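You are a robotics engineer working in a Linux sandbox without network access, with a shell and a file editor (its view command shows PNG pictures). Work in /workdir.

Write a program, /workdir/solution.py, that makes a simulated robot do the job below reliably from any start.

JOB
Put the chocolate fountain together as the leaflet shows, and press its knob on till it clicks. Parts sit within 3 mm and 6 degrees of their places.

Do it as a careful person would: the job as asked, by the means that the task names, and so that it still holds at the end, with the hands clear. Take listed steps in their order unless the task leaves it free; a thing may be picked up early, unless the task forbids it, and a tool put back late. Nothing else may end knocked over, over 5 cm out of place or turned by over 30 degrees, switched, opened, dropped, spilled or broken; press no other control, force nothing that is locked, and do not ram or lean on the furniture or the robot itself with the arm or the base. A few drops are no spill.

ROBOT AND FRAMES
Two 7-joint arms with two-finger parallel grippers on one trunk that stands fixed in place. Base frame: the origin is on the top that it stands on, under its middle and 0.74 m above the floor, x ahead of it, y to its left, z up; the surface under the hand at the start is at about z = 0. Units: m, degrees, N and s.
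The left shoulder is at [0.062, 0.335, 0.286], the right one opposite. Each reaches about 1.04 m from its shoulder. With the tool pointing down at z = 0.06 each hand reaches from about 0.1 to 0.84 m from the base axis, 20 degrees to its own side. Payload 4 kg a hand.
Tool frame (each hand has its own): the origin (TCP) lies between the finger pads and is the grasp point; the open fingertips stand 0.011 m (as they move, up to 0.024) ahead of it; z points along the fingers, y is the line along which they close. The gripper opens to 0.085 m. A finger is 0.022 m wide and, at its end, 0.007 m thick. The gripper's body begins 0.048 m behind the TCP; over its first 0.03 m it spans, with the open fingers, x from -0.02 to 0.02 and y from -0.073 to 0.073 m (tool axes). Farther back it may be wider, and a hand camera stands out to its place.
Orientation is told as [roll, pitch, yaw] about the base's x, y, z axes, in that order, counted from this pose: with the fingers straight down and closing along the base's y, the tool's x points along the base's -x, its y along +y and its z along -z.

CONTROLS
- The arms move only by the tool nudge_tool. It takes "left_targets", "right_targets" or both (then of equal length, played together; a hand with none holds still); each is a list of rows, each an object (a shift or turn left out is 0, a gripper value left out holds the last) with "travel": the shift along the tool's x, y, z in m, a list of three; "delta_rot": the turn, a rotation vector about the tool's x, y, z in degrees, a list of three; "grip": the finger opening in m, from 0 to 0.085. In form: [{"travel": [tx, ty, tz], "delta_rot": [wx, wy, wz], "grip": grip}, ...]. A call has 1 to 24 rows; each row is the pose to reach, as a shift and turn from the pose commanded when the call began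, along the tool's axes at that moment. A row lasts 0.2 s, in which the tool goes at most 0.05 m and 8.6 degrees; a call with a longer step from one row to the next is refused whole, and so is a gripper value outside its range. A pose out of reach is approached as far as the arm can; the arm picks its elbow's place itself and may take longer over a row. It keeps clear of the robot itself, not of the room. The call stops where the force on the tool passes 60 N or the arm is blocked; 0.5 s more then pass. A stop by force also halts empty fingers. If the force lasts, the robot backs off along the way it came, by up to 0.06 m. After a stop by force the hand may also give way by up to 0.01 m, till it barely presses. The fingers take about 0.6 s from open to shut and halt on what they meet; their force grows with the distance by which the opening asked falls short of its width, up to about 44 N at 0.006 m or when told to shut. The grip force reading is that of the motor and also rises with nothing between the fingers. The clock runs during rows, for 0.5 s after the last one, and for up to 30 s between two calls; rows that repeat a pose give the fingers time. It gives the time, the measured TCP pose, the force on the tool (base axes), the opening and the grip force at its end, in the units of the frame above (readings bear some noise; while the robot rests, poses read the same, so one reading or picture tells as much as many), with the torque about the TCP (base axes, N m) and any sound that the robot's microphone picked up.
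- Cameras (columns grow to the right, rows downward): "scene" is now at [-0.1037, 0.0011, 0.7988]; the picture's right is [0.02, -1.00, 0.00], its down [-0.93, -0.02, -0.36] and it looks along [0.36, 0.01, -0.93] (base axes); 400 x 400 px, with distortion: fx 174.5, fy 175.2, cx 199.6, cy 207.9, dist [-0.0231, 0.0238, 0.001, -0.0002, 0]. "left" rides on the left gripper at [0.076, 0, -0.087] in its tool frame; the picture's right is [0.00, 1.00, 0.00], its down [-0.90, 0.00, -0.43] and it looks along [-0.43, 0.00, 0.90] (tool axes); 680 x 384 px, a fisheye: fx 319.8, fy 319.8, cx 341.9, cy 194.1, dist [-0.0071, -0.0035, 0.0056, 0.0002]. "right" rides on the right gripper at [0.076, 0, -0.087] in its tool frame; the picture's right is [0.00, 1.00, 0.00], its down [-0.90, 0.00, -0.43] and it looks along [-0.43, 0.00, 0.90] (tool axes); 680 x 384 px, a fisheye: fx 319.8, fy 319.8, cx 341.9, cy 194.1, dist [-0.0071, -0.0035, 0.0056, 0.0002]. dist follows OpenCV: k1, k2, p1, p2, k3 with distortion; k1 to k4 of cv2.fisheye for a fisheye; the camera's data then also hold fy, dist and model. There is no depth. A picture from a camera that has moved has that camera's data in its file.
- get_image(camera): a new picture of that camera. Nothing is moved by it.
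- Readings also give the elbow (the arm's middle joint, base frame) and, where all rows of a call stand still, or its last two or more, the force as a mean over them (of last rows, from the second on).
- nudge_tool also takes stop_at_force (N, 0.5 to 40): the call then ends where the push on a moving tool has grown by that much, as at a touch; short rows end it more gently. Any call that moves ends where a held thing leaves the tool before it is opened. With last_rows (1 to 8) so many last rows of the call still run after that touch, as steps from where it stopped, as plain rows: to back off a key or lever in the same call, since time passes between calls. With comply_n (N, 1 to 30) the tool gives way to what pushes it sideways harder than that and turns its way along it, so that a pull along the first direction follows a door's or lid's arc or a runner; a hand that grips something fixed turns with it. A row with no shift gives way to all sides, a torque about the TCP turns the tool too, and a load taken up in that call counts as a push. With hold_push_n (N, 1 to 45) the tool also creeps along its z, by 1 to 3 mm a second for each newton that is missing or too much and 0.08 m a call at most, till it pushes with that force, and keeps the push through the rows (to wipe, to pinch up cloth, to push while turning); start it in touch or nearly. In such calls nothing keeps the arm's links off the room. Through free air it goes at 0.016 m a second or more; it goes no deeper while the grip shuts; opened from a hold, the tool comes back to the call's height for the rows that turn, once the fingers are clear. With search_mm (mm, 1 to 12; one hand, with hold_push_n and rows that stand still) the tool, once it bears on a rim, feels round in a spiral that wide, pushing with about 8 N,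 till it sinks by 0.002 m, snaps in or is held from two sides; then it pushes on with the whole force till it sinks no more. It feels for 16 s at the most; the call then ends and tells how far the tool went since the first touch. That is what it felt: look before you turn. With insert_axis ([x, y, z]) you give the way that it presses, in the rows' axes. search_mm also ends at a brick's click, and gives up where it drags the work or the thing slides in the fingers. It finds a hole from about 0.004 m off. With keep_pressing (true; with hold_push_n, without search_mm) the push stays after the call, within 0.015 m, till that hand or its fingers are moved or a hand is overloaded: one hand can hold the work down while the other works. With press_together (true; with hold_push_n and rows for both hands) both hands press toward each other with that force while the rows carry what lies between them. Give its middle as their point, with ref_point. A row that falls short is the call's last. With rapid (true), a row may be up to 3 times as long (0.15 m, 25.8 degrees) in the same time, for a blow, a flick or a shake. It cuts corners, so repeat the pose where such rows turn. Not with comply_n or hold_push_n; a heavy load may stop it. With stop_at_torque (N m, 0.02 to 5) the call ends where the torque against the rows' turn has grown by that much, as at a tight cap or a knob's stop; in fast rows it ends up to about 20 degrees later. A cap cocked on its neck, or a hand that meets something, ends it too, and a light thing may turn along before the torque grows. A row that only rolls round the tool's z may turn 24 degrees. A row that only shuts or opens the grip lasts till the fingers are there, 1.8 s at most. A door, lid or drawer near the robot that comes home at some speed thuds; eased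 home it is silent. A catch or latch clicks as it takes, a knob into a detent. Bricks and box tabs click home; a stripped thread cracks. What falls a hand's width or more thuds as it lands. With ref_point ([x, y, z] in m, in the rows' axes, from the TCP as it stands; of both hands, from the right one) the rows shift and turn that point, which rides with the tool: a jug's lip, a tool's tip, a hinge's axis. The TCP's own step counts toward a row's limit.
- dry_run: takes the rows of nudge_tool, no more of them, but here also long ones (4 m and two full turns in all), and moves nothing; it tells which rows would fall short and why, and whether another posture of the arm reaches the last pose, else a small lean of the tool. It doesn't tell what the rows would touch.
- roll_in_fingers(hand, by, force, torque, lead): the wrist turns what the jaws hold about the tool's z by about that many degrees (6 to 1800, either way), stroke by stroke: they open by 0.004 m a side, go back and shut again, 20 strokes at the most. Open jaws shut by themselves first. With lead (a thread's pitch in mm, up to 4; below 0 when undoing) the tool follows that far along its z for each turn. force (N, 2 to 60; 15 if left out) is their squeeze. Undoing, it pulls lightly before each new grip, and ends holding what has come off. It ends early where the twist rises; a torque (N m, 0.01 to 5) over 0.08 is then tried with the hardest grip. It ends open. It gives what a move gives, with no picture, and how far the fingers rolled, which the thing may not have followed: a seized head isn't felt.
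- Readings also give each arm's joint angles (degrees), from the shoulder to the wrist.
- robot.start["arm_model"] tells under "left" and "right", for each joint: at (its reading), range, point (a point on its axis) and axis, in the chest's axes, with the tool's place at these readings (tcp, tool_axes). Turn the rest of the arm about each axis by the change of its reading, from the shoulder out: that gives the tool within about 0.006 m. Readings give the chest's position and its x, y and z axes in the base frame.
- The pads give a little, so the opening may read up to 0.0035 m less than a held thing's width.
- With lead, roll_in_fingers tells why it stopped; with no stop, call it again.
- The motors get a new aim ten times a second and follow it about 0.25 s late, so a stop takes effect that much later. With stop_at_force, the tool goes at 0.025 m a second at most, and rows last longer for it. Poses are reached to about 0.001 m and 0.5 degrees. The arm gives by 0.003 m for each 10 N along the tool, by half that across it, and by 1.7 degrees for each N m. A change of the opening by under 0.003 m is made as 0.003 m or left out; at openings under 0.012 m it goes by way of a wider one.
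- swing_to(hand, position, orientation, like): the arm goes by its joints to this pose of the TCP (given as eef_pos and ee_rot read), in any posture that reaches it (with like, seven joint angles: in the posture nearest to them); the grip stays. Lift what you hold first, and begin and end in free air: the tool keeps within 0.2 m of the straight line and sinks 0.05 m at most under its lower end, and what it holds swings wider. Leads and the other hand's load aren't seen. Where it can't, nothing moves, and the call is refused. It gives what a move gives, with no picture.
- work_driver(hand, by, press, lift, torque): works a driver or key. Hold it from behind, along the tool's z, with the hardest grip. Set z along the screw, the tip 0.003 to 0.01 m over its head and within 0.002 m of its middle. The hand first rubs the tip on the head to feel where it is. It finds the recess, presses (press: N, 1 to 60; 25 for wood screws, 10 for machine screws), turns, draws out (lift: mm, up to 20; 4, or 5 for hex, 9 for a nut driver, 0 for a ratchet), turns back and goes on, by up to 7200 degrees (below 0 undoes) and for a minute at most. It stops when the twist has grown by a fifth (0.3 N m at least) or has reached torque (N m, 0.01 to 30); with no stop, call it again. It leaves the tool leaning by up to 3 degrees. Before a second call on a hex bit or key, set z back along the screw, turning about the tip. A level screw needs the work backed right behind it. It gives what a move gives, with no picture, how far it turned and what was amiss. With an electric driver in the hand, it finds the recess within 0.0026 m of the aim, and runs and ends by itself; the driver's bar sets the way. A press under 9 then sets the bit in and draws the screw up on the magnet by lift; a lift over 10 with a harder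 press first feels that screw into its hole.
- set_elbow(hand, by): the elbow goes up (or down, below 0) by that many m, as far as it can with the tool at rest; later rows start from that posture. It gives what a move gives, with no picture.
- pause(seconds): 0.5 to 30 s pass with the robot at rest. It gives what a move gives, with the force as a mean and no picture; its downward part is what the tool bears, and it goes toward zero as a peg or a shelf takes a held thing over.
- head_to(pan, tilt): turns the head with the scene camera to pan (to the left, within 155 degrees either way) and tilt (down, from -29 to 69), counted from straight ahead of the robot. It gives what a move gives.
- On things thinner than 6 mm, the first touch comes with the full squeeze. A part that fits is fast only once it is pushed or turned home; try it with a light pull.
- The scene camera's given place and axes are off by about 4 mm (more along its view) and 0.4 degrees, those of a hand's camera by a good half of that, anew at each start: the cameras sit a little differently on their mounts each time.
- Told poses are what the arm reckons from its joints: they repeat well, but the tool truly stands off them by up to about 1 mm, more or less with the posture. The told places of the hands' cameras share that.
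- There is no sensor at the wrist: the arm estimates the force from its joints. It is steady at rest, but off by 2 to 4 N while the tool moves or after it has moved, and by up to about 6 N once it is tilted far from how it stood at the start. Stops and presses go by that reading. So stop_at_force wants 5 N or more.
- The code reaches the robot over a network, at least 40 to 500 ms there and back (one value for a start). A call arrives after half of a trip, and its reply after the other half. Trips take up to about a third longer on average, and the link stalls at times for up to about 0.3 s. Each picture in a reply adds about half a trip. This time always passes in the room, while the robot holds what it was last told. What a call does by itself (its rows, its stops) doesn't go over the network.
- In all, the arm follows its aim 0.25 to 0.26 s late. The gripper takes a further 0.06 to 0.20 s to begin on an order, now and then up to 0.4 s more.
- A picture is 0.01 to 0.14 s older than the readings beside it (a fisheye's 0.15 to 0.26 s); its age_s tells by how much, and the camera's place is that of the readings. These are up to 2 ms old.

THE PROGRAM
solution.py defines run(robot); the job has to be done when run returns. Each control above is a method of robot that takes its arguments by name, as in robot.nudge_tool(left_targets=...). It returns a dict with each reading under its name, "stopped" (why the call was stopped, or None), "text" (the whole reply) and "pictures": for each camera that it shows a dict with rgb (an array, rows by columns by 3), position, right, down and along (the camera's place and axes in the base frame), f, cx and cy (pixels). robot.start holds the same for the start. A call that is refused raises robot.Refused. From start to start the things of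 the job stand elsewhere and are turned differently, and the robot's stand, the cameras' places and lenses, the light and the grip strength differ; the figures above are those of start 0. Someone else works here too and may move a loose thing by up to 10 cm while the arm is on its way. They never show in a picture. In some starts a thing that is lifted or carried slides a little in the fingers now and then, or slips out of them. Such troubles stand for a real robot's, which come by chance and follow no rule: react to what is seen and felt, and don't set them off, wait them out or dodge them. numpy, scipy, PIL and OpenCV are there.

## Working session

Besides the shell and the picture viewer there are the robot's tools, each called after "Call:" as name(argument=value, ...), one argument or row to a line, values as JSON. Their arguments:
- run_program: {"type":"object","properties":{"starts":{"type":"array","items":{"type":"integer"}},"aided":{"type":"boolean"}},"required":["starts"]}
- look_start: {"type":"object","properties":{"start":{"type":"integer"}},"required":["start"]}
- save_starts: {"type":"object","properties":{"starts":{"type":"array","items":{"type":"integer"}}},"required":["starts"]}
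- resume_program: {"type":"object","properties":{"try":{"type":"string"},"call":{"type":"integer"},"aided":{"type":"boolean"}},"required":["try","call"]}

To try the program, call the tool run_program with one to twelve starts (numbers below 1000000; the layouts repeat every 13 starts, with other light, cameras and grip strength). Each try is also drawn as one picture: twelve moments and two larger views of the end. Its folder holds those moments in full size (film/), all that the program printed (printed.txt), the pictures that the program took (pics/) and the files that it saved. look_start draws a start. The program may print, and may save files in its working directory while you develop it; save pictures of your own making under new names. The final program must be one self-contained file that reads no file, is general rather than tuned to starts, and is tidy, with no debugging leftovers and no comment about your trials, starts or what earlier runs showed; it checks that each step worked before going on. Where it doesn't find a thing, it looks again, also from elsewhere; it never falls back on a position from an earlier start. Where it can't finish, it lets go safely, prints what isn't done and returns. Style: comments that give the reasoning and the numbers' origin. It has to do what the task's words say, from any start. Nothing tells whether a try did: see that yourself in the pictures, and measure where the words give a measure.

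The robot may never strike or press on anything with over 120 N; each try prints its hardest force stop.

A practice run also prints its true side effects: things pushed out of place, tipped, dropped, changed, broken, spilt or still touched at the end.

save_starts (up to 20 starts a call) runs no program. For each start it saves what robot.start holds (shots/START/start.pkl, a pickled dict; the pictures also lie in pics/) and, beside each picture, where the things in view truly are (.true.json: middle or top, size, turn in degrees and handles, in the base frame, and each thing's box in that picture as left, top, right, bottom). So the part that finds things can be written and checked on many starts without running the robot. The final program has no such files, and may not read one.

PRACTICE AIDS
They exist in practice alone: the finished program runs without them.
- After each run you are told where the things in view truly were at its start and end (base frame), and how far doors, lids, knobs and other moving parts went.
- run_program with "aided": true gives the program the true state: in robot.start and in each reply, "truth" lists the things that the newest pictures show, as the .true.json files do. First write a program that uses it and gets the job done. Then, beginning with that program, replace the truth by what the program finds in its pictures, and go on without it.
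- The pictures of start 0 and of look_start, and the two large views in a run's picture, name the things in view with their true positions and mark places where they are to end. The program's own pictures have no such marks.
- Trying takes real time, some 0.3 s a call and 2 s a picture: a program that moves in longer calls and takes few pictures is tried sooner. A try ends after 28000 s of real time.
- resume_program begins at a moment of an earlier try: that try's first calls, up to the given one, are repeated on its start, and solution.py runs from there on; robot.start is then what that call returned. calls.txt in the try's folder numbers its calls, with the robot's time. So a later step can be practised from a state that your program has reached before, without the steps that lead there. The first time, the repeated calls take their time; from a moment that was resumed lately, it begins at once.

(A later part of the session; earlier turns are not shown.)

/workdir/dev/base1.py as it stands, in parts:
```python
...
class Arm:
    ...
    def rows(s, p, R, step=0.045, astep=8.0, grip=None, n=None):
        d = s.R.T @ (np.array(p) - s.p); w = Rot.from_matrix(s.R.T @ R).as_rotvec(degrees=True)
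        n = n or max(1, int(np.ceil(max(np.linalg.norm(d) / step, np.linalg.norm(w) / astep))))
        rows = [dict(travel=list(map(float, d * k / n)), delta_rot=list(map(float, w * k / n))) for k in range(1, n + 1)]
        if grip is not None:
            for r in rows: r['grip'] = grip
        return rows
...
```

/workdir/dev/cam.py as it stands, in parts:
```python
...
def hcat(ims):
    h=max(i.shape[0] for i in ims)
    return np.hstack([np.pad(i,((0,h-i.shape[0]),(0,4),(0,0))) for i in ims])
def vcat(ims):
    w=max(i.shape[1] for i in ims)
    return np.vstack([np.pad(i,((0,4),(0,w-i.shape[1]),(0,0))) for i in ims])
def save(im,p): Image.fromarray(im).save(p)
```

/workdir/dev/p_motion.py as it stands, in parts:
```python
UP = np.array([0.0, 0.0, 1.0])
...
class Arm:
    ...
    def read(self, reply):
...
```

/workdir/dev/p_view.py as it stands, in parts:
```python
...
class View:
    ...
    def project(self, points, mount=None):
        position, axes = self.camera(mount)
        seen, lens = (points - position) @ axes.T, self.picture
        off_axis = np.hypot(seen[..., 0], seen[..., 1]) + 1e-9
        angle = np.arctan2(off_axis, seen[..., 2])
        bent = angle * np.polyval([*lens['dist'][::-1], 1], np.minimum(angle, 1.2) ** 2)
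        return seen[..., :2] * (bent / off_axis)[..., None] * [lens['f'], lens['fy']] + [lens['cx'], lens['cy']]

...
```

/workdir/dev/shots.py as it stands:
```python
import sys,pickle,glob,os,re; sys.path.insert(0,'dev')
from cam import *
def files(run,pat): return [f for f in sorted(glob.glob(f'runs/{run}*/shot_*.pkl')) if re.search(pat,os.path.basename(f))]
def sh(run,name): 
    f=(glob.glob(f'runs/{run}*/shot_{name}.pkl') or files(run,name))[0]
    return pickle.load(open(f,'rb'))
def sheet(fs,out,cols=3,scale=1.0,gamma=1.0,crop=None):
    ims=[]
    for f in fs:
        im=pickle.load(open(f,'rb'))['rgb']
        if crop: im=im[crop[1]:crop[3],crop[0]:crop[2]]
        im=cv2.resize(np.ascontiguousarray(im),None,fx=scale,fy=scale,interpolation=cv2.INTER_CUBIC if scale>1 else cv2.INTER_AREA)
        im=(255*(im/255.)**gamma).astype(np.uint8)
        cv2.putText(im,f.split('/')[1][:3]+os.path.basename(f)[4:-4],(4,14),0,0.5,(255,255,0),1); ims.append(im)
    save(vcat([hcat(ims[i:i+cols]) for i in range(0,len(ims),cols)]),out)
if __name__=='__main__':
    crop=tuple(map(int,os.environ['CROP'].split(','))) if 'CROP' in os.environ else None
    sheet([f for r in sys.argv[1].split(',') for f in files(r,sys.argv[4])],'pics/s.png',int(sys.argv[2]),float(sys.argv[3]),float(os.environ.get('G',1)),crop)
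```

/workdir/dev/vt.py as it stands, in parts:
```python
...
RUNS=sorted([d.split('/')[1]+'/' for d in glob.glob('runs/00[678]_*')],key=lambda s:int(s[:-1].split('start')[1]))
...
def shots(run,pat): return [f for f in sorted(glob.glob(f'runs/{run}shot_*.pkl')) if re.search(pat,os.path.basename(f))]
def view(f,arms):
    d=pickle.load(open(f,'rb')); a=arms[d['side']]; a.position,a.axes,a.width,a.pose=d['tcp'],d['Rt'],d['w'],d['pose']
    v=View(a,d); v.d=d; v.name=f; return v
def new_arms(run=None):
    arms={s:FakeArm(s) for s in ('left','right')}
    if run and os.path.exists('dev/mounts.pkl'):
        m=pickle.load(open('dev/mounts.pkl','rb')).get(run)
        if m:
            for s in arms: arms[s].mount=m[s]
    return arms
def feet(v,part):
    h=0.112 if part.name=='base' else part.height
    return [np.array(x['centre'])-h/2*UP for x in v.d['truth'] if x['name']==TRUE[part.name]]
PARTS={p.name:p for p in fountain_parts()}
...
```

```bash
cd /workdir; cat dev/p_parts.py dev/p_plan.py
```

```text
# ---------------------------------------------------------------------------
# The parts. All are bodies of revolution and go on the way up that they stand.
# Sizes are in mm, heights over the part's own foot, read off close pictures.
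# ---------------------------------------------------------------------------

@dataclass(eq=False)
class Part:
    name: str
    body: list              # upright tubes (outer radius, top, inner radius) that enclose it
    edges: list             # circles (radius, height) that show as edges
    width: float = 0.0      # its width where it is gripped
    low: float = 0.0        # how far down the fingers reach on it
    at: np.ndarray = None   # where its foot is (m), once it has been found

    def __post_init__(self):
        self.body, self.edges = np.array(self.body) / 1000, np.array(self.edges) / 1000
        self.width, self.low = self.width / 1000, self.low / 1000
        self.radius, self.height, _ = self.body.max(0)
        self.opening = max(self.width + 0.016, 0.04)

    def tubes(self):
        return np.array([[*self.at[:2], outer, self.at[2] + top, inner] for outer, top, inner in self.body])

    def grasp(self, foot, bearing, lean):
        """The hand's pose when it holds the part with its foot there. The axis
        crosses the pads 11.5 mm behind their tips, and the pads' lower corners
        (11 mm off their middle line) come down to `low`."""
        bearing, lean = np.broadcast_arrays(bearing, float(lean))
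        angle = np.radians(np.abs(lean))[..., None]
        crossing = foot + (self.low + 0.011 * np.sin(angle) + 0.0115 * np.cos(angle)) * UP
        tcp = crossing - (fingertip(self.width) - 0.0115) * attitude(bearing, lean)[..., 2]
        return np.concatenate([tcp, bearing[..., None], lean[..., None]], -1)


def fountain_parts():
    tiers = [Part(name, [(radius, 15, 0), (20.5, 36, 0)], [(radius, 0), (crease, 13), (20.5, 36), (16.4, 35.5)], 41, 20)
             for name, radius, crease in (('large tier', 60, 45), ('middle tier', 48, 37.8), ('small tier', 36, 30.5))]
    spacers = [Part('spacer', [(20.5, 22, 0)], [(20.5, 22), (17.0, 22)], 41, 7) for _ in range(3)]
    return [Part('base', [(76, 67, 0), (70, 80, 57), (12, 112, 0)], [(66, 80), (60, 80), (68.5, 70), (11.3, 94.5)]),
            Part('basin', [(88, 32, 64), (64, 4, 0), (21, 32, 0)], [(88, 29), (85, 31), (65, 4), (21, 32), (16.8, 30.7)], 42, 8),
            *tiers,
            Part('crown', [(28.5, 28, 0)], [(28.2, 28), (25.3, 28), (16, 15)], 56.4, 12),
            Part('seal', [(22, 10, 0)], [(22, 10), (12.4, 10)], 44, 1.5),
            *spacers,
            Part('column', [(16, 170, 0)], [(16, 170), (13.3, 170)], 32, 145),
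            Part('auger', [(11, 190, 0)], [(4, 190)], 8, 167),
            Part('knob', [(11, 24, 0)], [(11, 21), (9, 24)], 22, 11)]


@dataclass
class Step:
    part: str
    seat: float     # the part's foot over the base's foot when it is on (m)
    leans: tuple    # leans of the hand that suit, the best first


# The leaflet's order. To take a ring far down the column, the hand has to lean
# so far that its camera passes beside the column.
STEPS = [Step('seal', 0.070, (-25, -15, -35, 0)),
         Step('basin', 0.080, (-25, -35, -15, 0)),
         Step('auger', 0.094, (0, -15, -30)),
         Step('column', 0.094, (0, -15, -30)),
         Step('spacer', 0.112, (-56, -60)),
         Step('large tier', 0.122, (-56, -50)),
         Step('spacer', 0.158, (-50, -56)),
         Step('middle tier', 0.168, (-40, -50, -56)),
         Step('spacer', 0.204, (-40, -50, -56)),
         Step('small tier', 0.214, (-40, -30, -50)),
         Step('crown', 0.250, (-40, -30, -50)),
         Step('knob', 0.272, (-25, -35, -15, 0))]


# ---------------------------------------------------------------------------
# Planning: which hand takes a part, from which side, and in which posture
# ---------------------------------------------------------------------------

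ENTRY, LOOK, PICK, LIFT, ACROSS, GATE, HOVER, SEAT = range(8)


@dataclass
class Route:
    """One way to bring a part to the fountain."""
    arm: Arm
    part: Part
    joints: np.ndarray      # the posture to begin in
    poses: np.ndarray       # from ENTRY to SEAT
    merit: float


def between(poses, length=0.03, turn=6.0):
    """Fills in straight legs between the poses along the first axis."""
    path = [poses[:1]]
    for start, goal in zip(poses[:-1], poses[1:]):
        way = goal - start
        count = max(np.linalg.norm(way[..., :3], axis=-1).max() / length, np.abs(way[..., 3:]).max() / turn)
        path.append(np.linspace(start, goal, 1 + int(np.ceil(count)))[1:])
    return np.concatenate(path)


class Planner:
    BEARINGS = np.arange(0.0, 360.0, 10.0)

    def __init__(self, arms, parts):
        self.arms, self.parts = arms, parts
        self.stack = parts[:1]

    def loose(self):
        return [part for part in self.parts if part not in self.stack and part.at is not None]

    def tubes(self, without=None):
        found = [part.tubes() for part in self.parts if part.at is not None and part is not without]
        return np.concatenate(found + [np.zeros((0, 5))])

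    def other(self, arm):
        return self.arms[arm is self.arms[0]]

    def waypoints(self, part, seat, lean, take, put):
        """The poses from ENTRY to SEAT, for bearings at which to take the part
        and to put it on."""
        clear = max(other.at[2] + other.height for other in self.loose()) + 0.025
        over = max(other.at[2] + other.height for other in self.stack) + 0.02
        pick = part.grasp(part.at, take, lean)
        seat = part.grasp(self.stack[0].at + seat * UP, put, lean)
        hold = pick[..., 2:3] - part.at[2]
        # From 8 cm back along the fingers the part shows in the picture's middle.
        look = shifted(pick, -0.08 * axes_of(pick)[..., 2])
        entry = at_height(look, np.maximum(look[..., 2:3], max(clear, 0.15) + 0.03))
        hover = at_height(seat, over + hold)
        # From the gate the camera sees the fountain's top past the part's far edge.
        gate = shifted(hover, -min(part.radius + 0.035 - lean / 3000, 0.105) * heading(put))
        lift = at_height(pick, clear + hold)
        return np.stack([entry, look, pick, lift, at_height(gate, max(clear, over) + hold), gate, hover, seat])

    def routes(self, arm, part, seat, lean):
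        """All routes with one hand and lean that the hand and the arm have room for."""
        things, skin = self.tubes(without=part), hand_points(part.opening)
        poses = self.waypoints(part, seat, lean, self.BEARINGS, self.BEARINGS)
        gaps, usable = [], []
        for legs in (poses[:LIFT], poses[ACROSS:]):
            reach = np.linalg.norm(legs[..., :3] - arm.hand * axes_of(legs)[..., 2] - arm.shoulder, axis=-1)
            near = (reach.min(0) > 0.25) & (reach.max(0) < 0.72)
            gaps.append(np.zeros(len(near)))
            gaps[-1][near] = np.min([hand_gap(pose[near], skin, things) for pose in between(legs[1:], 0.04)], 0)
            usable.append(np.flatnonzero(gaps[-1] > 0.003))
        take, put, swivel = (a.ravel() for a in np.meshgrid(*usable, Arm.SWIVELS))
        turn = (self.BEARINGS[put] - self.BEARINGS[take] + 180) % 360 - 180
        tried = np.flatnonzero(np.abs(turn) <= 110)
        if not len(tried):
            return []
        # Where there is much choice, a sample of it does.
        tried = np.random.default_rng(0).permutation(tried)[:1000]
        take, put, swivel, turn = (a[tried] for a in (take, put, swivel, turn))
        poses = self.waypoints(part, seat, lean, self.BEARINGS[take], self.BEARINGS[take] + turn)
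        first = arm.postures(poses[ENTRY], swivel)
        ease = arm.ease_along(first, between(poses, 0.04, 8.0), things, self.other(arm).parked_outline)
        # Room for the arm and the hand counts most (up to 12 mm round the hand),
        # then little turning with the part and little swinging before.
        merit = (np.sqrt(ease.clip(0)) + (np.minimum(gaps[0][take], 0.012) + np.minimum(gaps[1][put], 0.012)) / 0.012
                 - np.abs(turn) / 600 - np.abs(first - arm.joints).max(1) / 600)
        return [Route(arm, part, first[k], poses[:, k], merit[k]) for k in np.flatnonzero(ease > 0)]

    def carry_is_clear(self, route):
        """Whether the hand and the part in it pass everything on the way across."""
        part, pick = route.part, route.poses[PICK]
        load = (ring_points(part.radius, [0.0]) + part.at - pick[:3]) @ axes_of(pick)
        skin = np.concatenate([hand_points(part.width), load])
        return hand_gap(between(route.poses[LIFT:SEAT]), skin, self.tubes(without=part)).min() > 0.012

    def choose(self, step):
        """The best route for a step, or None. A later lean, and a hand that has
        to reach across the fountain, are second choices."""
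        choices = [(0.15 * rank + 0.3 * (arm.sign * part.at[1] < 0), arm, part, lean)
                   for rank, lean in enumerate(step.leans) for arm in self.arms
                   for part in self.loose() if part.name == step.part]
        best = None
        for penalty, arm, part, lean in sorted(choices, key=lambda choice: choice[0]):
            if best and best.merit > 2.6 - penalty:
                break
            routes = sorted(self.routes(arm, part, step.seat, lean), key=lambda route: -route.merit)
            route = next((route for route in routes[:30] if self.carry_is_clear(route)), None)
            if route:
                route.merit -= penalty
                best = route if not best or route.merit > best.merit else best
        return best

    def swing_is_clear(self, arm, start, goal):
        """A swing turns all joints evenly; the hand gets 2 cm of room on it."""
        path = np.linspace(start, goal, 2 + int(np.abs(goal - start).max() / 4))
        things = self.tubes()
        tcp, tool, _, _ = arm.chain(path)
        points = tcp[:, None] + hand_points(WIDE_OPEN)[::4] @ np.swapaxes(tool, 1, 2)
        return (gap_to_all(points, things).min() > 0.02 and points[..., 2].min() > 0.06
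                and arm.ease(path[1:], things, self.other(arm).outline(self.other(arm).joints)).min() > 0)
```

```bash
cd /workdir; cat dev/p_truth.py dev/p_job0.py dev/p_view.py dev/vt.py dev/v4.py
```

```text
import pickle
np.set_printoptions(suppress=True, linewidth=200, precision=4)
TRUE = {'base': 'chocolate fountain base', 'seal': 'orange seal ring', 'basin': 'fountain basin', 'auger': 'auger', 'column': 'fountain column',
        'spacer': 'spacer ring', 'large tier': 'large tier', 'middle tier': 'middle tier', 'small tier': 'small tier', 'crown': 'fountain crown', 'knob': 'auger knob'}
def things(reply):
    t = reply.get('truth') or []
    return t['things'] if isinstance(t, dict) else t
def log(arm, tag):
    extra = [l for l in arm.reply['text'].split('\n') if not l.startswith(('left', 'right', 'chest', 'head', 't:', 'truth', 'stops so far'))]
    print('  ', arm.side[0], tag, 't%.0f' % arm.reply['t'], (arm.position * 1000).round(1), 'F', arm.force, 'w', arm.width, arm.squeeze, 'J', arm.joints.round().astype(int), (arm.stopped or '')[:40], [e[:200] for e in extra if not e.startswith("stopped in")] or '')
COUNT = [0]
class Eyes:
    def __init__(s, robot, parts):
        s.robot, s.parts = robot, parts
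    def snap(s, arm, tag):
        o = s.robot.get_image(camera=arm.side); d = dict(o['pictures'][arm.side])
        d.update(tcp=arm.position.copy(), Rt=arm.axes.copy(), w=arm.width, side=arm.side, truth=things(o), pose=arm.pose.copy())
        pickle.dump(d, open('shot_%03d_%s.pkl' % (COUNT[0], tag.replace(' ', '')), 'wb')); COUNT[0] += 1
        s.truth = things(o)
    def true(s, part, near=None):
        c = [x for x in s.truth if x['name'] == TRUE[part.name]]
        if not c: return None, None
        if near is not None: c.sort(key=lambda x: np.linalg.norm(np.array(x['centre']) - near))
        h = 0.112 if part.name == 'base' else part.height
        return np.array(c[0]['centre']) - h / 2 * UP, c[0].get('tilt')
    def survey(s, arm, k):
        s.snap(arm, 'survey%d' % k)
        for part in s.parts:
            if part.name == 'spacer':
                c = sorted([x['centre'] for x in s.truth if x['name'] == 'spacer ring'], key=lambda c: c[1])
                if len(c) == 3: part.at = np.array(c[[p for p in s.parts if p.name == 'spacer'].index(part)]) - 0.011 * UP
            elif s.true(part)[0] is not None: part.at = s.true(part)[0]
    def locate(s, arm, part, tag):
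        s.snap(arm, part.name + '_' + tag)
        return s.true(part, part.at)[0]


import time; T0 = time.time()
SURVEY = np.array([[0.25, 0.30, 0.25, 215, -20], [0.26, 0.24, 0.25, 270, -25], [0.28, 0.17, 0.25, 320, -20], [0.23, 0.08, 0.25, 270, -20]], float)

class Job:
    def __init__(self, robot):
        self.robot = robot
        self.arms = [Arm(robot, 'left'), Arm(robot, 'right')]
        self.parts = fountain_parts()
        self.plan = Planner(self.arms, self.parts)
        self.eyes = Eyes(robot, self.parts)

    def travel(self, arm, pose, joints):
        clear = self.plan.swing_is_clear(arm, arm.joints, joints)
        if not clear:
            via = self.plan.swing_is_clear(arm, arm.joints, arm.parked), self.plan.swing_is_clear(arm, arm.parked, joints)
            print('   SWING NOT CLEAR', arm.joints, joints, via)
            if all(via): arm.swing(arm.park, arm.parked)
        ok = arm.swing(pose, joints)
        if not ok or np.abs(arm.joints - joints).max() > 10: log(arm, 'swing %s %s' % (ok, joints.round()))

    def park(self, arm):
        if np.linalg.norm(arm.position - arm.park[:3]) > 0.01:
            self.travel(arm, arm.park, arm.parked)

    def survey(self):
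        for arm in self.arms:
            arm.move(np.r_[0.27, arm.sign * max(arm.sign * arm.pose[1], 0.15), 0.30, arm.pose[3:]])
        for arm in self.arms:
            poses = SURVEY * [1, arm.sign, 1, arm.sign, 1]
            self.travel(arm, poses[0], arm.postures(poses[:1], np.zeros(1))[0])
            for k, pose in enumerate(poses):
                arm.move(pose); self.eyes.survey(arm, k)
            log(arm, 'surveyed')
            self.park(arm)

    def fetch(self, step):
        for attempt in range(5):
            route = self.plan.choose(step)
            if not route: raise Stuck('no route')
            arm, part, poses = route.arm, route.part, route.poses
            print(step.part, arm.side, 'merit %.2f' % route.merit, poses[PICK], poses[SEAT][3])
            self.park(self.plan.other(arm))
            self.travel(arm, poses[ENTRY], route.joints)
            arm.move(poses[LOOK], grip=part.opening)
            at = self.eyes.locate(arm, part, 'look')
            if np.linalg.norm(at - part.at) > 0.004:
                print('   MOVED', part.at, at); arm.move(poses[ENTRY]); part.at = self.eyes.locate(arm, part, 'again'); continue
            arm.move(shifted(poses[PICK], -0.02 * axes_of(poses[PICK])[:, 2]))
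            if not arm.move(poses[PICK], step=0.005, stop_at_force=10): log(arm, 'pick')
            at = self.eyes.locate(arm, part, 'at')
            if np.linalg.norm(at - part.at) > 0.004:
                print('   MOVED late', part.at, at); arm.move(poses[LOOK]); arm.move(poses[ENTRY]); part.at = self.eyes.locate(arm, part, 'again'); continue
            arm.grip(part.width - 0.003 if part.name == 'seal' else 0); log(arm, 'grip'); w = arm.width
            ok = arm.move(shifted(poses[PICK], 0.03 * UP), step=0.02)
            at = self.eyes.locate(arm, part, 'lifted'); print('   lifted', at - part.at, self.eyes.true(part, part.at)[1])
            ok = ok and arm.move(poses[LIFT]) and arm.move(poses[ACROSS]) and (poses[ACROSS][2] == poses[GATE][2] or arm.move(poses[GATE]))
            if not ok or abs(arm.width - w) > 0.002:
                log(arm, 'LOST'); self.eyes.snap(arm, 'lost'); print('   now', self.eyes.true(part, part.at))
                arm.move(at_height(arm.pose, poses[LIFT][2])); arm.move(poses[LIFT]); arm.move(poses[ENTRY], grip=0.085)
                part.at = self.eyes.locate(arm, part, 'again'); print('   now', self.eyes.true(part, part.at)); continue
            return route
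        raise Stuck('cannot fetch')

    def put_on(self, route, step):
        arm, part, poses = route.arm, route.part, route.poses
        base = self.parts[0]
        self.eyes.snap(arm, part.name + '_gate')
        at = self.eyes.true(base)[0]
        held, tilt = self.eyes.true(part, arm.position)
        nominal = arm.pose[:3] - (poses[SEAT][:3] - base.at - step.seat * UP)
        print('   gate: held off', ((held - nominal) * 1000).round(1), tilt, 'base', at)
        if at is not None: 
            poses[ACROSS:, :2] += (at - base.at)[:2]; base.at = at
        off = held - nominal
        if part.name == 'knob':
            auger = self.eyes.true(self.parts[-2])[0]; print('   auger', auger)
            if auger is not None: poses[HOVER:, :2] += 2 * (auger - base.at)[:2]
        poses[HOVER:, :3] -= np.where(np.abs(off) > 0.0015, off, 0)
        arm.move(poses[HOVER])
        self.eyes.snap(arm, part.name + '_hover')
        held, tilt = self.eyes.true(part, arm.position)
        if held is not None: print('   hover: held off', ((held - arm.pose[:3] + poses[SEAT][:3] - base.at - step.seat * UP) * 1000).round(1), tilt)
        ok = arm.move(shifted(poses[SEAT], -0.015 * UP), step=0.004, stop_at_force=8)
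        short = arm.position[2] - poses[SEAT][2]
        log(arm, 'down: short %.1f' % (short * 1000))
        if part.name == 'knob' and short < 0.008:
            for force in (16, 24, 32):
                if 'snap' in arm.reply['text']: break
                arm.move(shifted(arm.pose, -0.016 * UP), step=0.001, stop_at_force=force); log(arm, 'press %d' % force)
        elif short > 0.007:
            self.eyes.snap(arm, part.name + '_jam'); print('   jam', self.eyes.true(part, arm.position))
            axis = (-UP @ arm.aim_axes).tolist()
            arm.read(self.robot.nudge_tool(**{arm.side + '_targets': [{'travel': [0, 0, 0]}] * 3}, hold_push_n=32 if part.name == 'knob' else 8, search_mm=4, insert_axis=axis)); arm.aim_here()
            log(arm, 'search')
            if part.name != 'knob':
                arm.move(at_height(arm.pose, poses[SEAT][2] - 0.015), step=0.004, stop_at_force=8)
                log(arm, 'down2: short %.1f' % ((arm.position[2] - poses[SEAT][2]) * 1000))
        arm.grip(part.opening)
        arm.move(at_height(arm.pose, poses[HOVER][2])); arm.move(poses[GATE]); self.eyes.snap(arm, part.name + '_after')
        at, tilt = self.eyes.true(part, base.at + step.seat * UP)
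        print('   on', (at - base.at) * 1000 if at is not None else None, tilt)
        if poses[ACROSS][2] > poses[GATE][2]: arm.move(poses[ACROSS])
        part.at = base.at + step.seat * UP; self.plan.stack.append(part)

    def do(self):
        self.survey()
        for step in STEPS:
            self.put_on(self.fetch(step), step); print('   clock', time.time() - T0)
        for arm in self.arms: self.park(arm)


def run(robot):
    try:
        Job(robot).do()
    except Stuck as why:
        print('Not done:', why)
    print(' ' * 3000 + '.')


# ---------------------------------------------------------------------------
# Pictures from the hands' cameras
# ---------------------------------------------------------------------------

class View:
    """One picture, with where it was taken from."""

    def __init__(self, arm, picture):
        self.arm, self.picture = arm, picture
        self.told_position = np.array(picture['position'])
        self.told_axes = Rotation.from_matrix([picture['right'], picture['down'], picture['along']])
        # In the logarithm an edge is as strong in shade as in light; the 12
        # keeps the grain of the darkest parts down.
        self.image = np.log(np.asarray(picture['rgb'], np.float32) + 12)
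        rows, columns = np.indices(self.image.shape[:2])
        inside = np.hypot(columns - picture['cx'], rows - picture['cy']) < picture['f']
        self.free = inside.astype(np.float32)
        for box in finger_boxes(arm.width):
            self.hide(arm.position + box_points(*box, pitch=0.03) @ arm.axes.T)

    def camera(self, mount=None):
        """The camera's place and axes, given how it is shifted and turned on its mount."""
        mount = self.arm.mount if mount is None else mount
        return (self.told_position + self.told_axes.inv().apply(mount[:3]),
                (Rotation.from_rotvec(-mount[3:]) * self.told_axes).as_matrix())

    def project(self, points, mount=None):
        position, axes = self.camera(mount)
        seen, lens = (points - position) @ axes.T, self.picture
        off_axis = np.hypot(seen[..., 0], seen[..., 1]) + 1e-9
        angle = np.arctan2(off_axis, seen[..., 2])
        bent = angle * np.polyval([*lens['dist'][::-1], 1], np.minimum(angle, 1.2) ** 2)
        return seen[..., :2] * (bent / off_axis)[..., None] * [lens['f'], lens['fy']] + [lens['cx'], lens['cy']]

    def hide(self, points):
        """Masks what lies behind the convex body round these points."""
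        hull = cv2.convexHull(self.project(points).round().astype(np.int32))
        cv2.fillConvexPoly(self.free, hull, 0)
        cv2.polylines(self.free, [hull], True, 0, 5)

    def flat(self, xs, ys, z):
        """The picture as it falls on a level plane, and where that is in sight."""
        points = np.stack(np.broadcast_arrays(xs, ys[:, None], z), -1)
        where = self.project(points).astype(np.float32)
        return (cv2.remap(self.image, where, None, cv2.INTER_LINEAR, borderMode=cv2.BORDER_REPLICATE),
                cv2.remap(self.free, where, None, cv2.INTER_LINEAR))


def ring_kernels(radius):
    """A ring of this radius in cells, plain and weighted by twice its normal's angle."""
    ticks = np.arange(-int(radius) - 2, int(radius) + 3)
    spot = ticks + 1j * ticks[:, None]
    ring = np.maximum(1 - np.abs(np.abs(spot) - radius), 0)
    ring /= ring.sum()
    doubled = ring * np.exp(2j * np.angle(spot))
    return [kernel.astype(np.float32) for kernel in (ring, doubled.real, doubled.imag)]


def edge_field(image, blur):
    """Twice the edges' direction as a vector, about 1 long on any clear edge."""
    image = cv2.GaussianBlur(image, (0, 0), blur)
    dx, dy = (cv2.Sobel(image, cv2.CV_32F, *way, ksize=1) * blur for way in ((1, 0), (0, 1)))
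    xx, yy, xy = (cv2.transform(a * b, np.ones((1, 3))) for a, b in ((dx, dx), (dy, dy), (dx, dy)))
    scale = 2 * cv2.GaussianBlur(xx + yy, (0, 0), 2 * blur) + FAINT
    return (xx - yy) / scale, 2 * xy / scale

FAINT = 0.01

def evidence(view, edges, xs, ys, z):
    """For a part with its foot at each place of a grid: how much of its circles
    lies on edges that run their way, and how much of them is in sight."""
    pitch = xs[1] - xs[0]
    # A pixel's width on the table decides how finely edges are worth taking.
    pixel = np.linalg.norm(view.told_position - [xs.mean(), ys.mean(), z + edges[:, 1].max()]) / view.picture['f']
    blur = max(0.7 * pixel / pitch, 0.6)
    found, seen = 0, 0
    for height in np.unique(edges[:, 1]):
        radii = edges[edges[:, 1] == height, 0] / pitch
        pad = int(radii.max() + 3 + 4 * blur)
        wide = [ticks[0] + pitch * np.arange(-pad, len(ticks) + pad) for ticks in (xs, ys)]
        image, free = view.flat(*wide, z + height)
        along, across = edge_field(image, blur)
        for radius in radii:
            sums = [cv2.filter2D(field * free, -1, kernel)[pad:-pad, pad:-pad]
                    for field, kernel in zip((free, along, across), ring_kernels(radius))]
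            seen, found = seen + sums[0], found + sums[1] + sums[2]
    return found / len(edges), seen / len(edges)


def ticks_round(centre, reach, pitch):
    steps = np.arange(-np.ceil(reach / pitch), np.ceil(reach / pitch) + 1)
    return centre[0] + pitch * steps, centre[1] + pitch * steps


def peak(score, xs, ys):
    """The best place, to a fraction of a cell, and its score."""
    row, column = np.unravel_index(np.argmax(score), score.shape)
    place = []
    for line, k, ticks in ((score[row], column, xs), (score[:, column], row, ys)):
        a, b, c = line[k - 1:k + 2] if 0 < k < len(line) - 1 else (0, 1, 0)
        place.append(ticks[k] + (ticks[1] - ticks[0]) * 0.5 * (a - c) / min(a - 2 * b + c, -1e-9))
    return np.array(place), score[row, column]
# offline vision test helpers
import sys,time,pickle,glob,os,re; sys.path.insert(0,'dev')
from shots import files, hcat, vcat, save
MODS=os.environ.get('MODS','head motion parts plan view').split()
exec(''.join(open('dev/p_%s.py'%k).read() for k in MODS))
np.set_printoptions(suppress=True,linewidth=220,precision=2)
cv2.setNumThreads(1)
TRUE = {'base': 'chocolate fountain base', 'seal': 'orange seal ring', 'basin': 'fountain basin', 'auger': 'auger', 'column': 'fountain column',
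        'spacer': 'spacer ring', 'large tier': 'large tier', 'middle tier': 'middle tier', 'small tier': 'small tier', 'crown': 'fountain crown', 'knob': 'auger knob'}
RUNS=sorted([d.split('/')[1]+'/' for d in glob.glob('runs/00[678]_*')],key=lambda s:int(s[:-1].split('start')[1]))
class FakeArm:
    def __init__(s,side): s.side=side; s.mount=np.zeros(6); s.sign=1. if side=='left' else -1.
def shots(run,pat): return [f for f in sorted(glob.glob(f'runs/{run}shot_*.pkl')) if re.search(pat,os.path.basename(f))]
def view(f,arms):
    d=pickle.load(open(f,'rb')); a=arms[d['side']]; a.position,a.axes,a.width,a.pose=d['tcp'],d['Rt'],d['w'],d['pose']
    v=View(a,d); v.d=d; v.name=f; return v
def new_arms(run=None):
    arms={s:FakeArm(s) for s in ('left','right')}
    if run and os.path.exists('dev/mounts.pkl'):
        m=pickle.load(open('dev/mounts.pkl','rb')).get(run)
        if m:
            for s in arms: arms[s].mount=m[s]
    return arms
def feet(v,part):
    h=0.112 if part.name=='base' else part.height
    return [np.array(x['centre'])-h/2*UP for x in v.d['truth'] if x['name']==TRUE[part.name]]
PARTS={p.name:p for p in fountain_parts()}
def overlay(v,items=(),scale=1,gamma=.7,mask=True):
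    im=(255*(v.d['rgb']/255.)**gamma).astype(np.uint8); im=cv2.resize(im,None,fx=scale,fy=scale,interpolation=cv2.INTER_CUBIC)
    if mask:
        c,_=cv2.findContours(cv2.resize((v.free>.5).astype(np.uint8),None,fx=scale,fy=scale,interpolation=0),cv2.RETR_LIST,cv2.CHAIN_APPROX_NONE); cv2.drawContours(im,c,-1,(0,200,255),1)
    for edges,at in items:
        for r,z in edges:
            for u,w in (v.project(ring_points(r,[z],24)+at)+.5)*scale-.5:
                if 0<=u<im.shape[1]-1 and 0<=w<im.shape[0]-1: im[int(round(w)),int(round(u))]=(0,255,0)
    cv2.putText(im,v.name.split('/')[1][4:]+os.path.basename(v.name)[4:-4],(150*scale,14),0,.5,(255,255,0),1)
    return im
exec(open('dev/vt.py').read())
# global maps for each part, one start
run=RUNS[int(sys.argv[1])]; arms=new_arms(); V=[view(f,arms) for f in shots(run,'survey')]
xs=np.arange(.08,.42,.002); ys=np.arange(-.5,.5,.002); ims=[]
for name,p in PARTS.items():
    t=time.time(); F=0;S=0
    for v in V:
        f,s=evidence(v,p.edges,xs,ys,0 if name=='base' else .01); f=cv2.dilate(f,np.ones((3,3))); F=F+f;S=S+s
    sc=F/(S+.7); tr=[f for v in V for f in feet(v,p)]
    d=np.min([np.hypot(xs-f[0],ys[:,None]-f[1]) for f in tr],0)
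    far=np.where(d>.012,sc,0)
    print(name,'true %.2f'%sc[d<.004].max(),'false %.2f'%far.max(),peak(far,xs,ys)[0]*1000,'%.1fs'%(time.time()-t))
    ims.append(np.repeat((np.clip(sc/sc.max(),0,1)*255).astype(np.uint8)[...,None],3,2))
save(hcat(ims[:6]+ims[6:]),'pics/s.png')
```

```bash
cd /workdir; cat dev/shots.py; ls runs | head -50; ls runs/008_start8 | head -30; df -h . | tail -1; nproc
```

```text
import sys,pickle,glob,os,re; sys.path.insert(0,'dev')
from cam import *
def files(run,pat): return [f for f in sorted(glob.glob(f'runs/{run}*/shot_*.pkl')) if re.search(pat,os.path.basename(f))]
def sh(run,name): 
    f=(glob.glob(f'runs/{run}*/shot_{name}.pkl') or files(run,name))[0]
    return pickle.load(open(f,'rb'))
def sheet(fs,out,cols=3,scale=1.0,gamma=1.0,crop=None):
    ims=[]
    for f in fs:
        im=pickle.load(open(f,'rb'))['rgb']
        if crop: im=im[crop[1]:crop[3],crop[0]:crop[2]]
        im=cv2.resize(np.ascontiguousarray(im),None,fx=scale,fy=scale,interpolation=cv2.INTER_CUBIC if scale>1 else cv2.INTER_AREA)
        im=(255*(im/255.)**gamma).astype(np.uint8)
        cv2.putText(im,f.split('/')[1][:3]+os.path.basename(f)[4:-4],(4,14),0,0.5,(255,255,0),1); ims.append(im)
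    save(vcat([hcat(ims[i:i+cols]) for i in range(0,len(ims),cols)]),out)
if __name__=='__main__':
    crop=tuple(map(int,os.environ['CROP'].split(','))) if 'CROP' in os.environ else None
    sheet([f for r in sys.argv[1].split(',') for f in files(r,sys.argv[4])],'pics/s.png',int(sys.argv[2]),float(sys.argv[3]),float(os.environ.get('G',1)),crop)
002_start0
003_start0
004_start0
005_start0
006_start1
007_start0
007_start2
007_start3
007_start8
008_start10
008_start11
008_start12
008_start13
008_start14
008_start15
008_start16
008_start4
008_start5
008_start6
008_start7
008_start9
/dev/vda        252G  3.2G   78G   4% /
2ls: cannot access 'runs/008_start8': No such file or directory
```

View /workdir/start0/pics/000_scene.png

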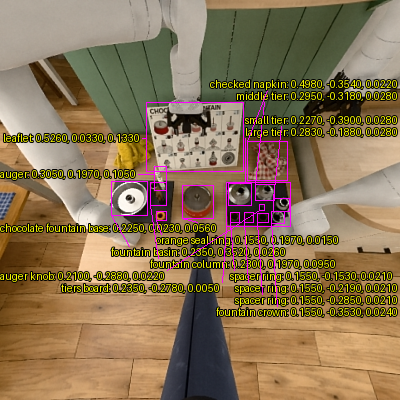

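```bash
cd /workdir; G=.7 python3 dev/shots.py 007_start8 2 1 survey; ls runs/007_start8 | head -30
```

```text
calls.txt
film
film.png
pics
printed.txt
shot_000_survey0.pkl
shot_001_survey1.pkl
shot_002_survey2.pkl
shot_003_survey3.pkl
shot_004_survey0.pkl
shot_005_survey1.pkl
shot_006_survey2.pkl
shot_007_survey3.pkl
shot_008_seal_look.pkl
shot_009_seal_at.pkl
shot_010_seal_lifted.pkl
shot_011_seal_gate.pkl
shot_012_seal_hover.pkl
shot_013_seal_after.pkl
shot_014_basin_look.pkl
shot_015_basin_at.pkl
shot_016_basin_lifted.pkl
shot_017_basin_gate.pkl
shot_018_basin_hover.pkl
shot_019_basin_after.pkl
shot_020_auger_look.pkl
shot_021_auger_at.pkl
shot_022_auger_lifted.pkl
shot_023_auger_gate.pkl
shot_024_auger_hover.pkl
```

View /workdir/pics/s.png

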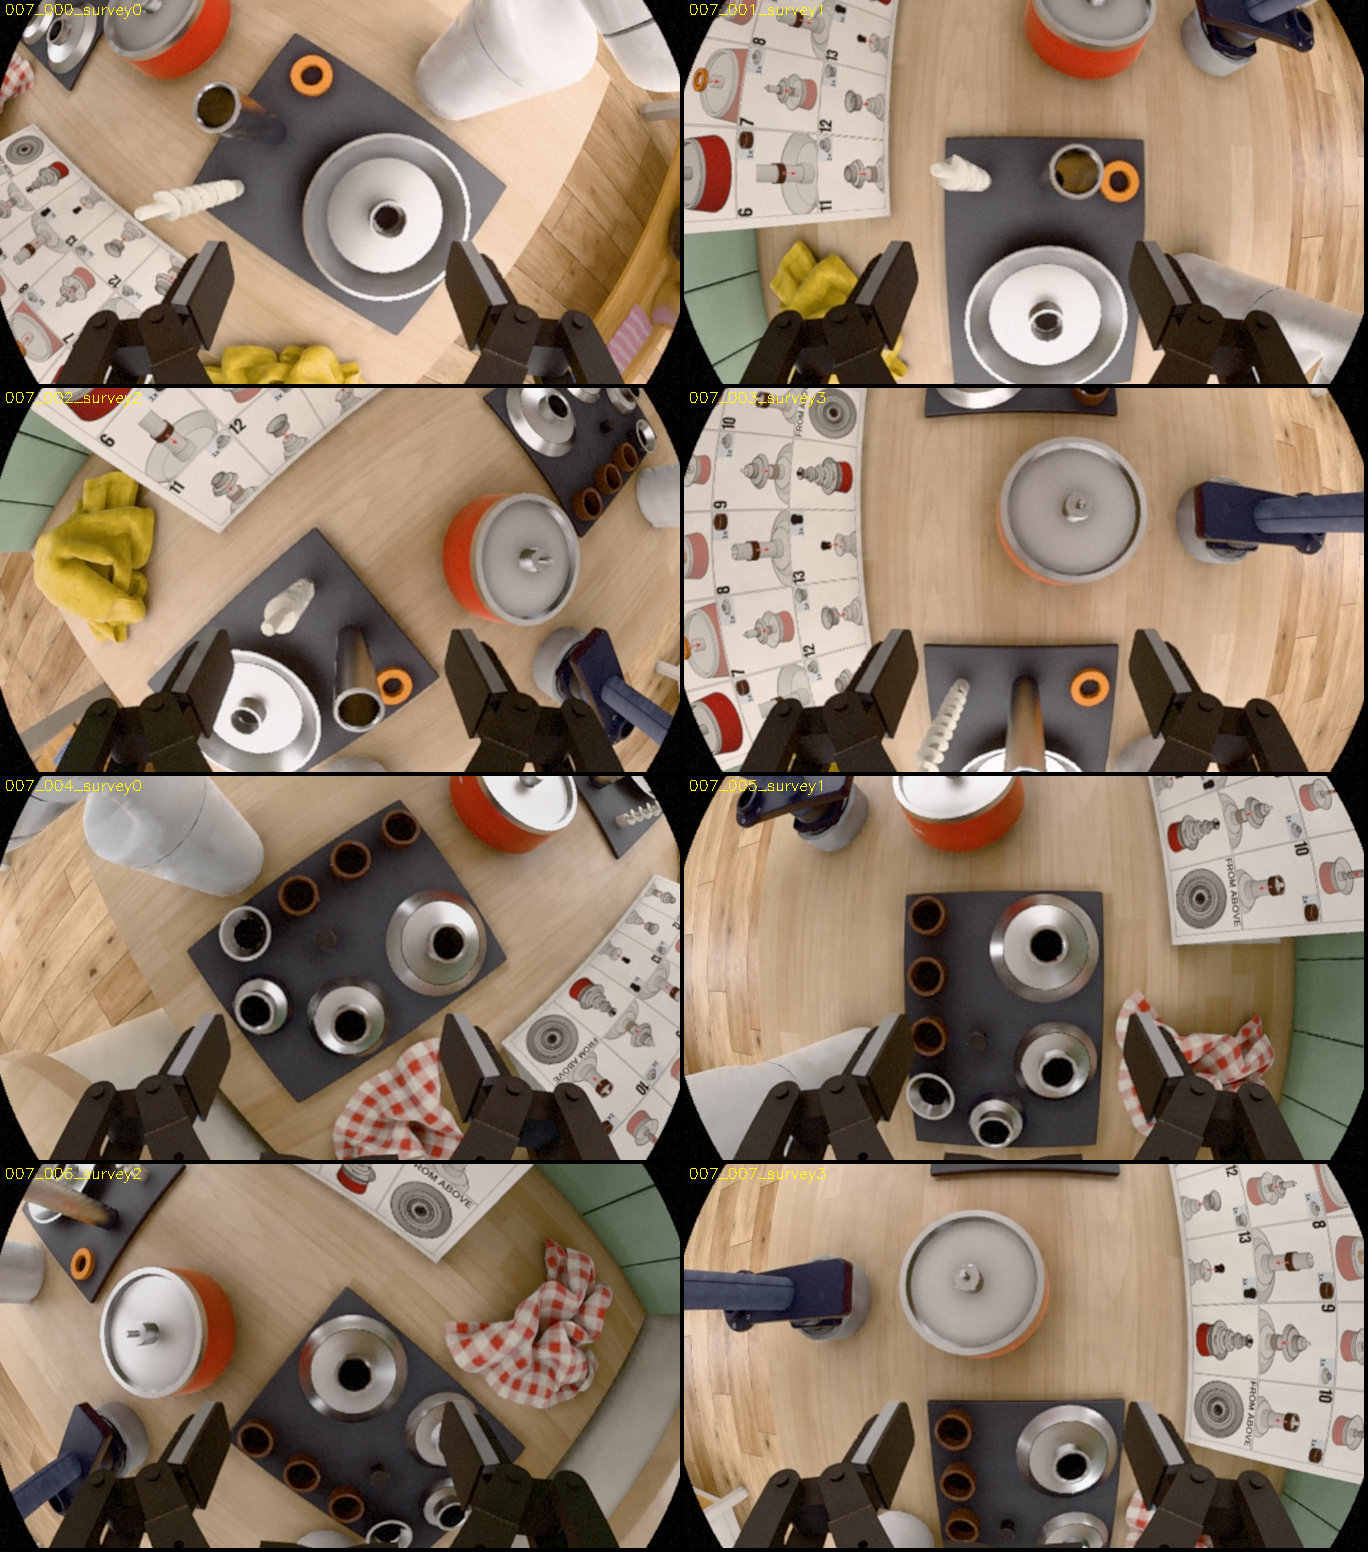

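```bash
cd /workdir; CROP=140,0,540,340 G=.8 python3 dev/shots.py 006,007,008 5 .8 004_survey0
```

```text
(no output)
```

View /workdir/pics/s.png

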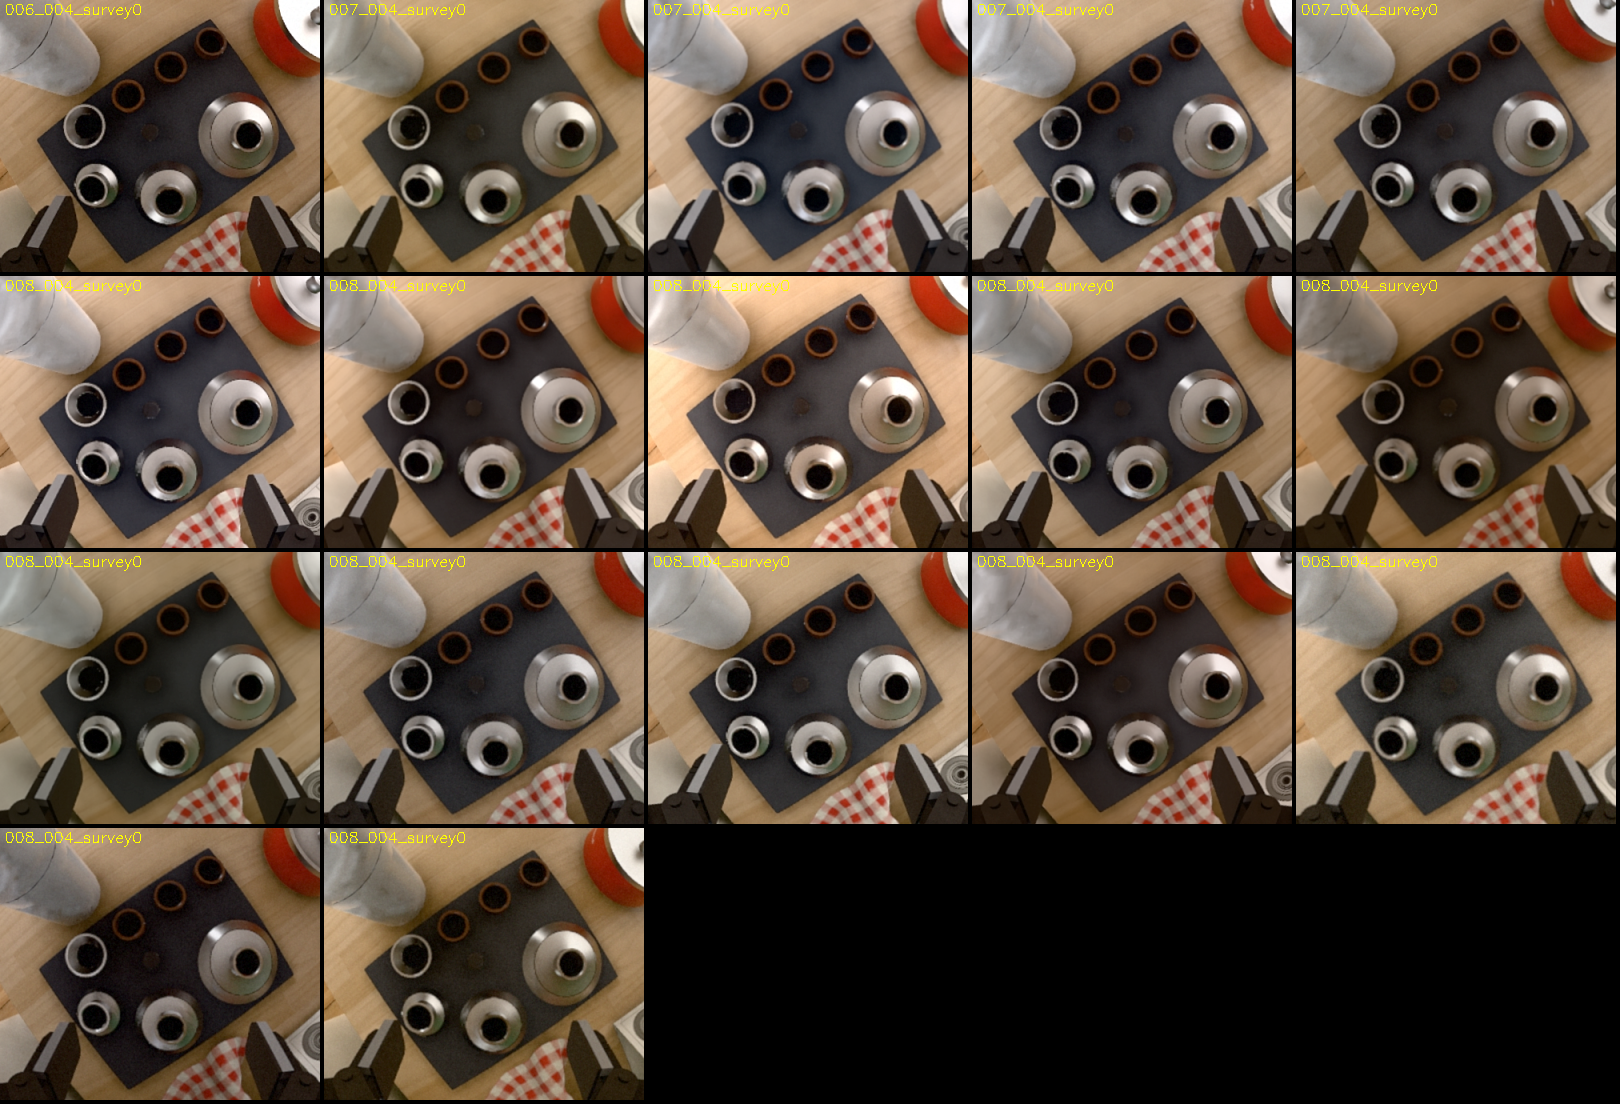

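```bash
cd /workdir; cat > dev/v5.py <<'E'
exec(open('dev/vt.py').read())
# crops round a part in many views: v5.py part regex half scale
p=PARTS[sys.argv[1]]; half=int(sys.argv[3]); sc=float(sys.argv[4]); rows=[]
runs=RUNS if len(sys.argv)<6 else [RUNS[int(k)] for k in sys.argv[5].split(',')]
for run in runs:
    arms=new_arms(run); ims=[]
    for f in shots(run,sys.argv[2]):
        v=view(f,arms); ft=feet(v,p)
        if not ft: ims.append(np.zeros((int(2*half*sc),int(2*half*sc),3),np.uint8)); continue
        u=v.project(ft[0]+float(os.environ.get('H',.5))*p.height*UP)
        im=cv2.getRectSubPix(np.ascontiguousarray(v.d['rgb']),(2*half,2*half),tuple(u)).astype(np.float32)
        if os.environ.get('N'): im=np.clip(im/np.median(im)*.4,0,1)
        else: im=(im/255)**.7
        ims.append(cv2.resize((255*im).astype(np.uint8),None,fx=sc,fy=sc,interpolation=cv2.INTER_CUBIC))
    rows.append(hcat(ims))
n=int(os.environ.get('COLS',2))
save(vcat([hcat(rows[i:i+n]) for i in range(0,len(rows),n)]),'pics/s.png')
E
N=1 COLS=3 python3 dev/v5.py knob '00[456]_survey|knob_look' 26 2.5
```

```text
(no output)
```

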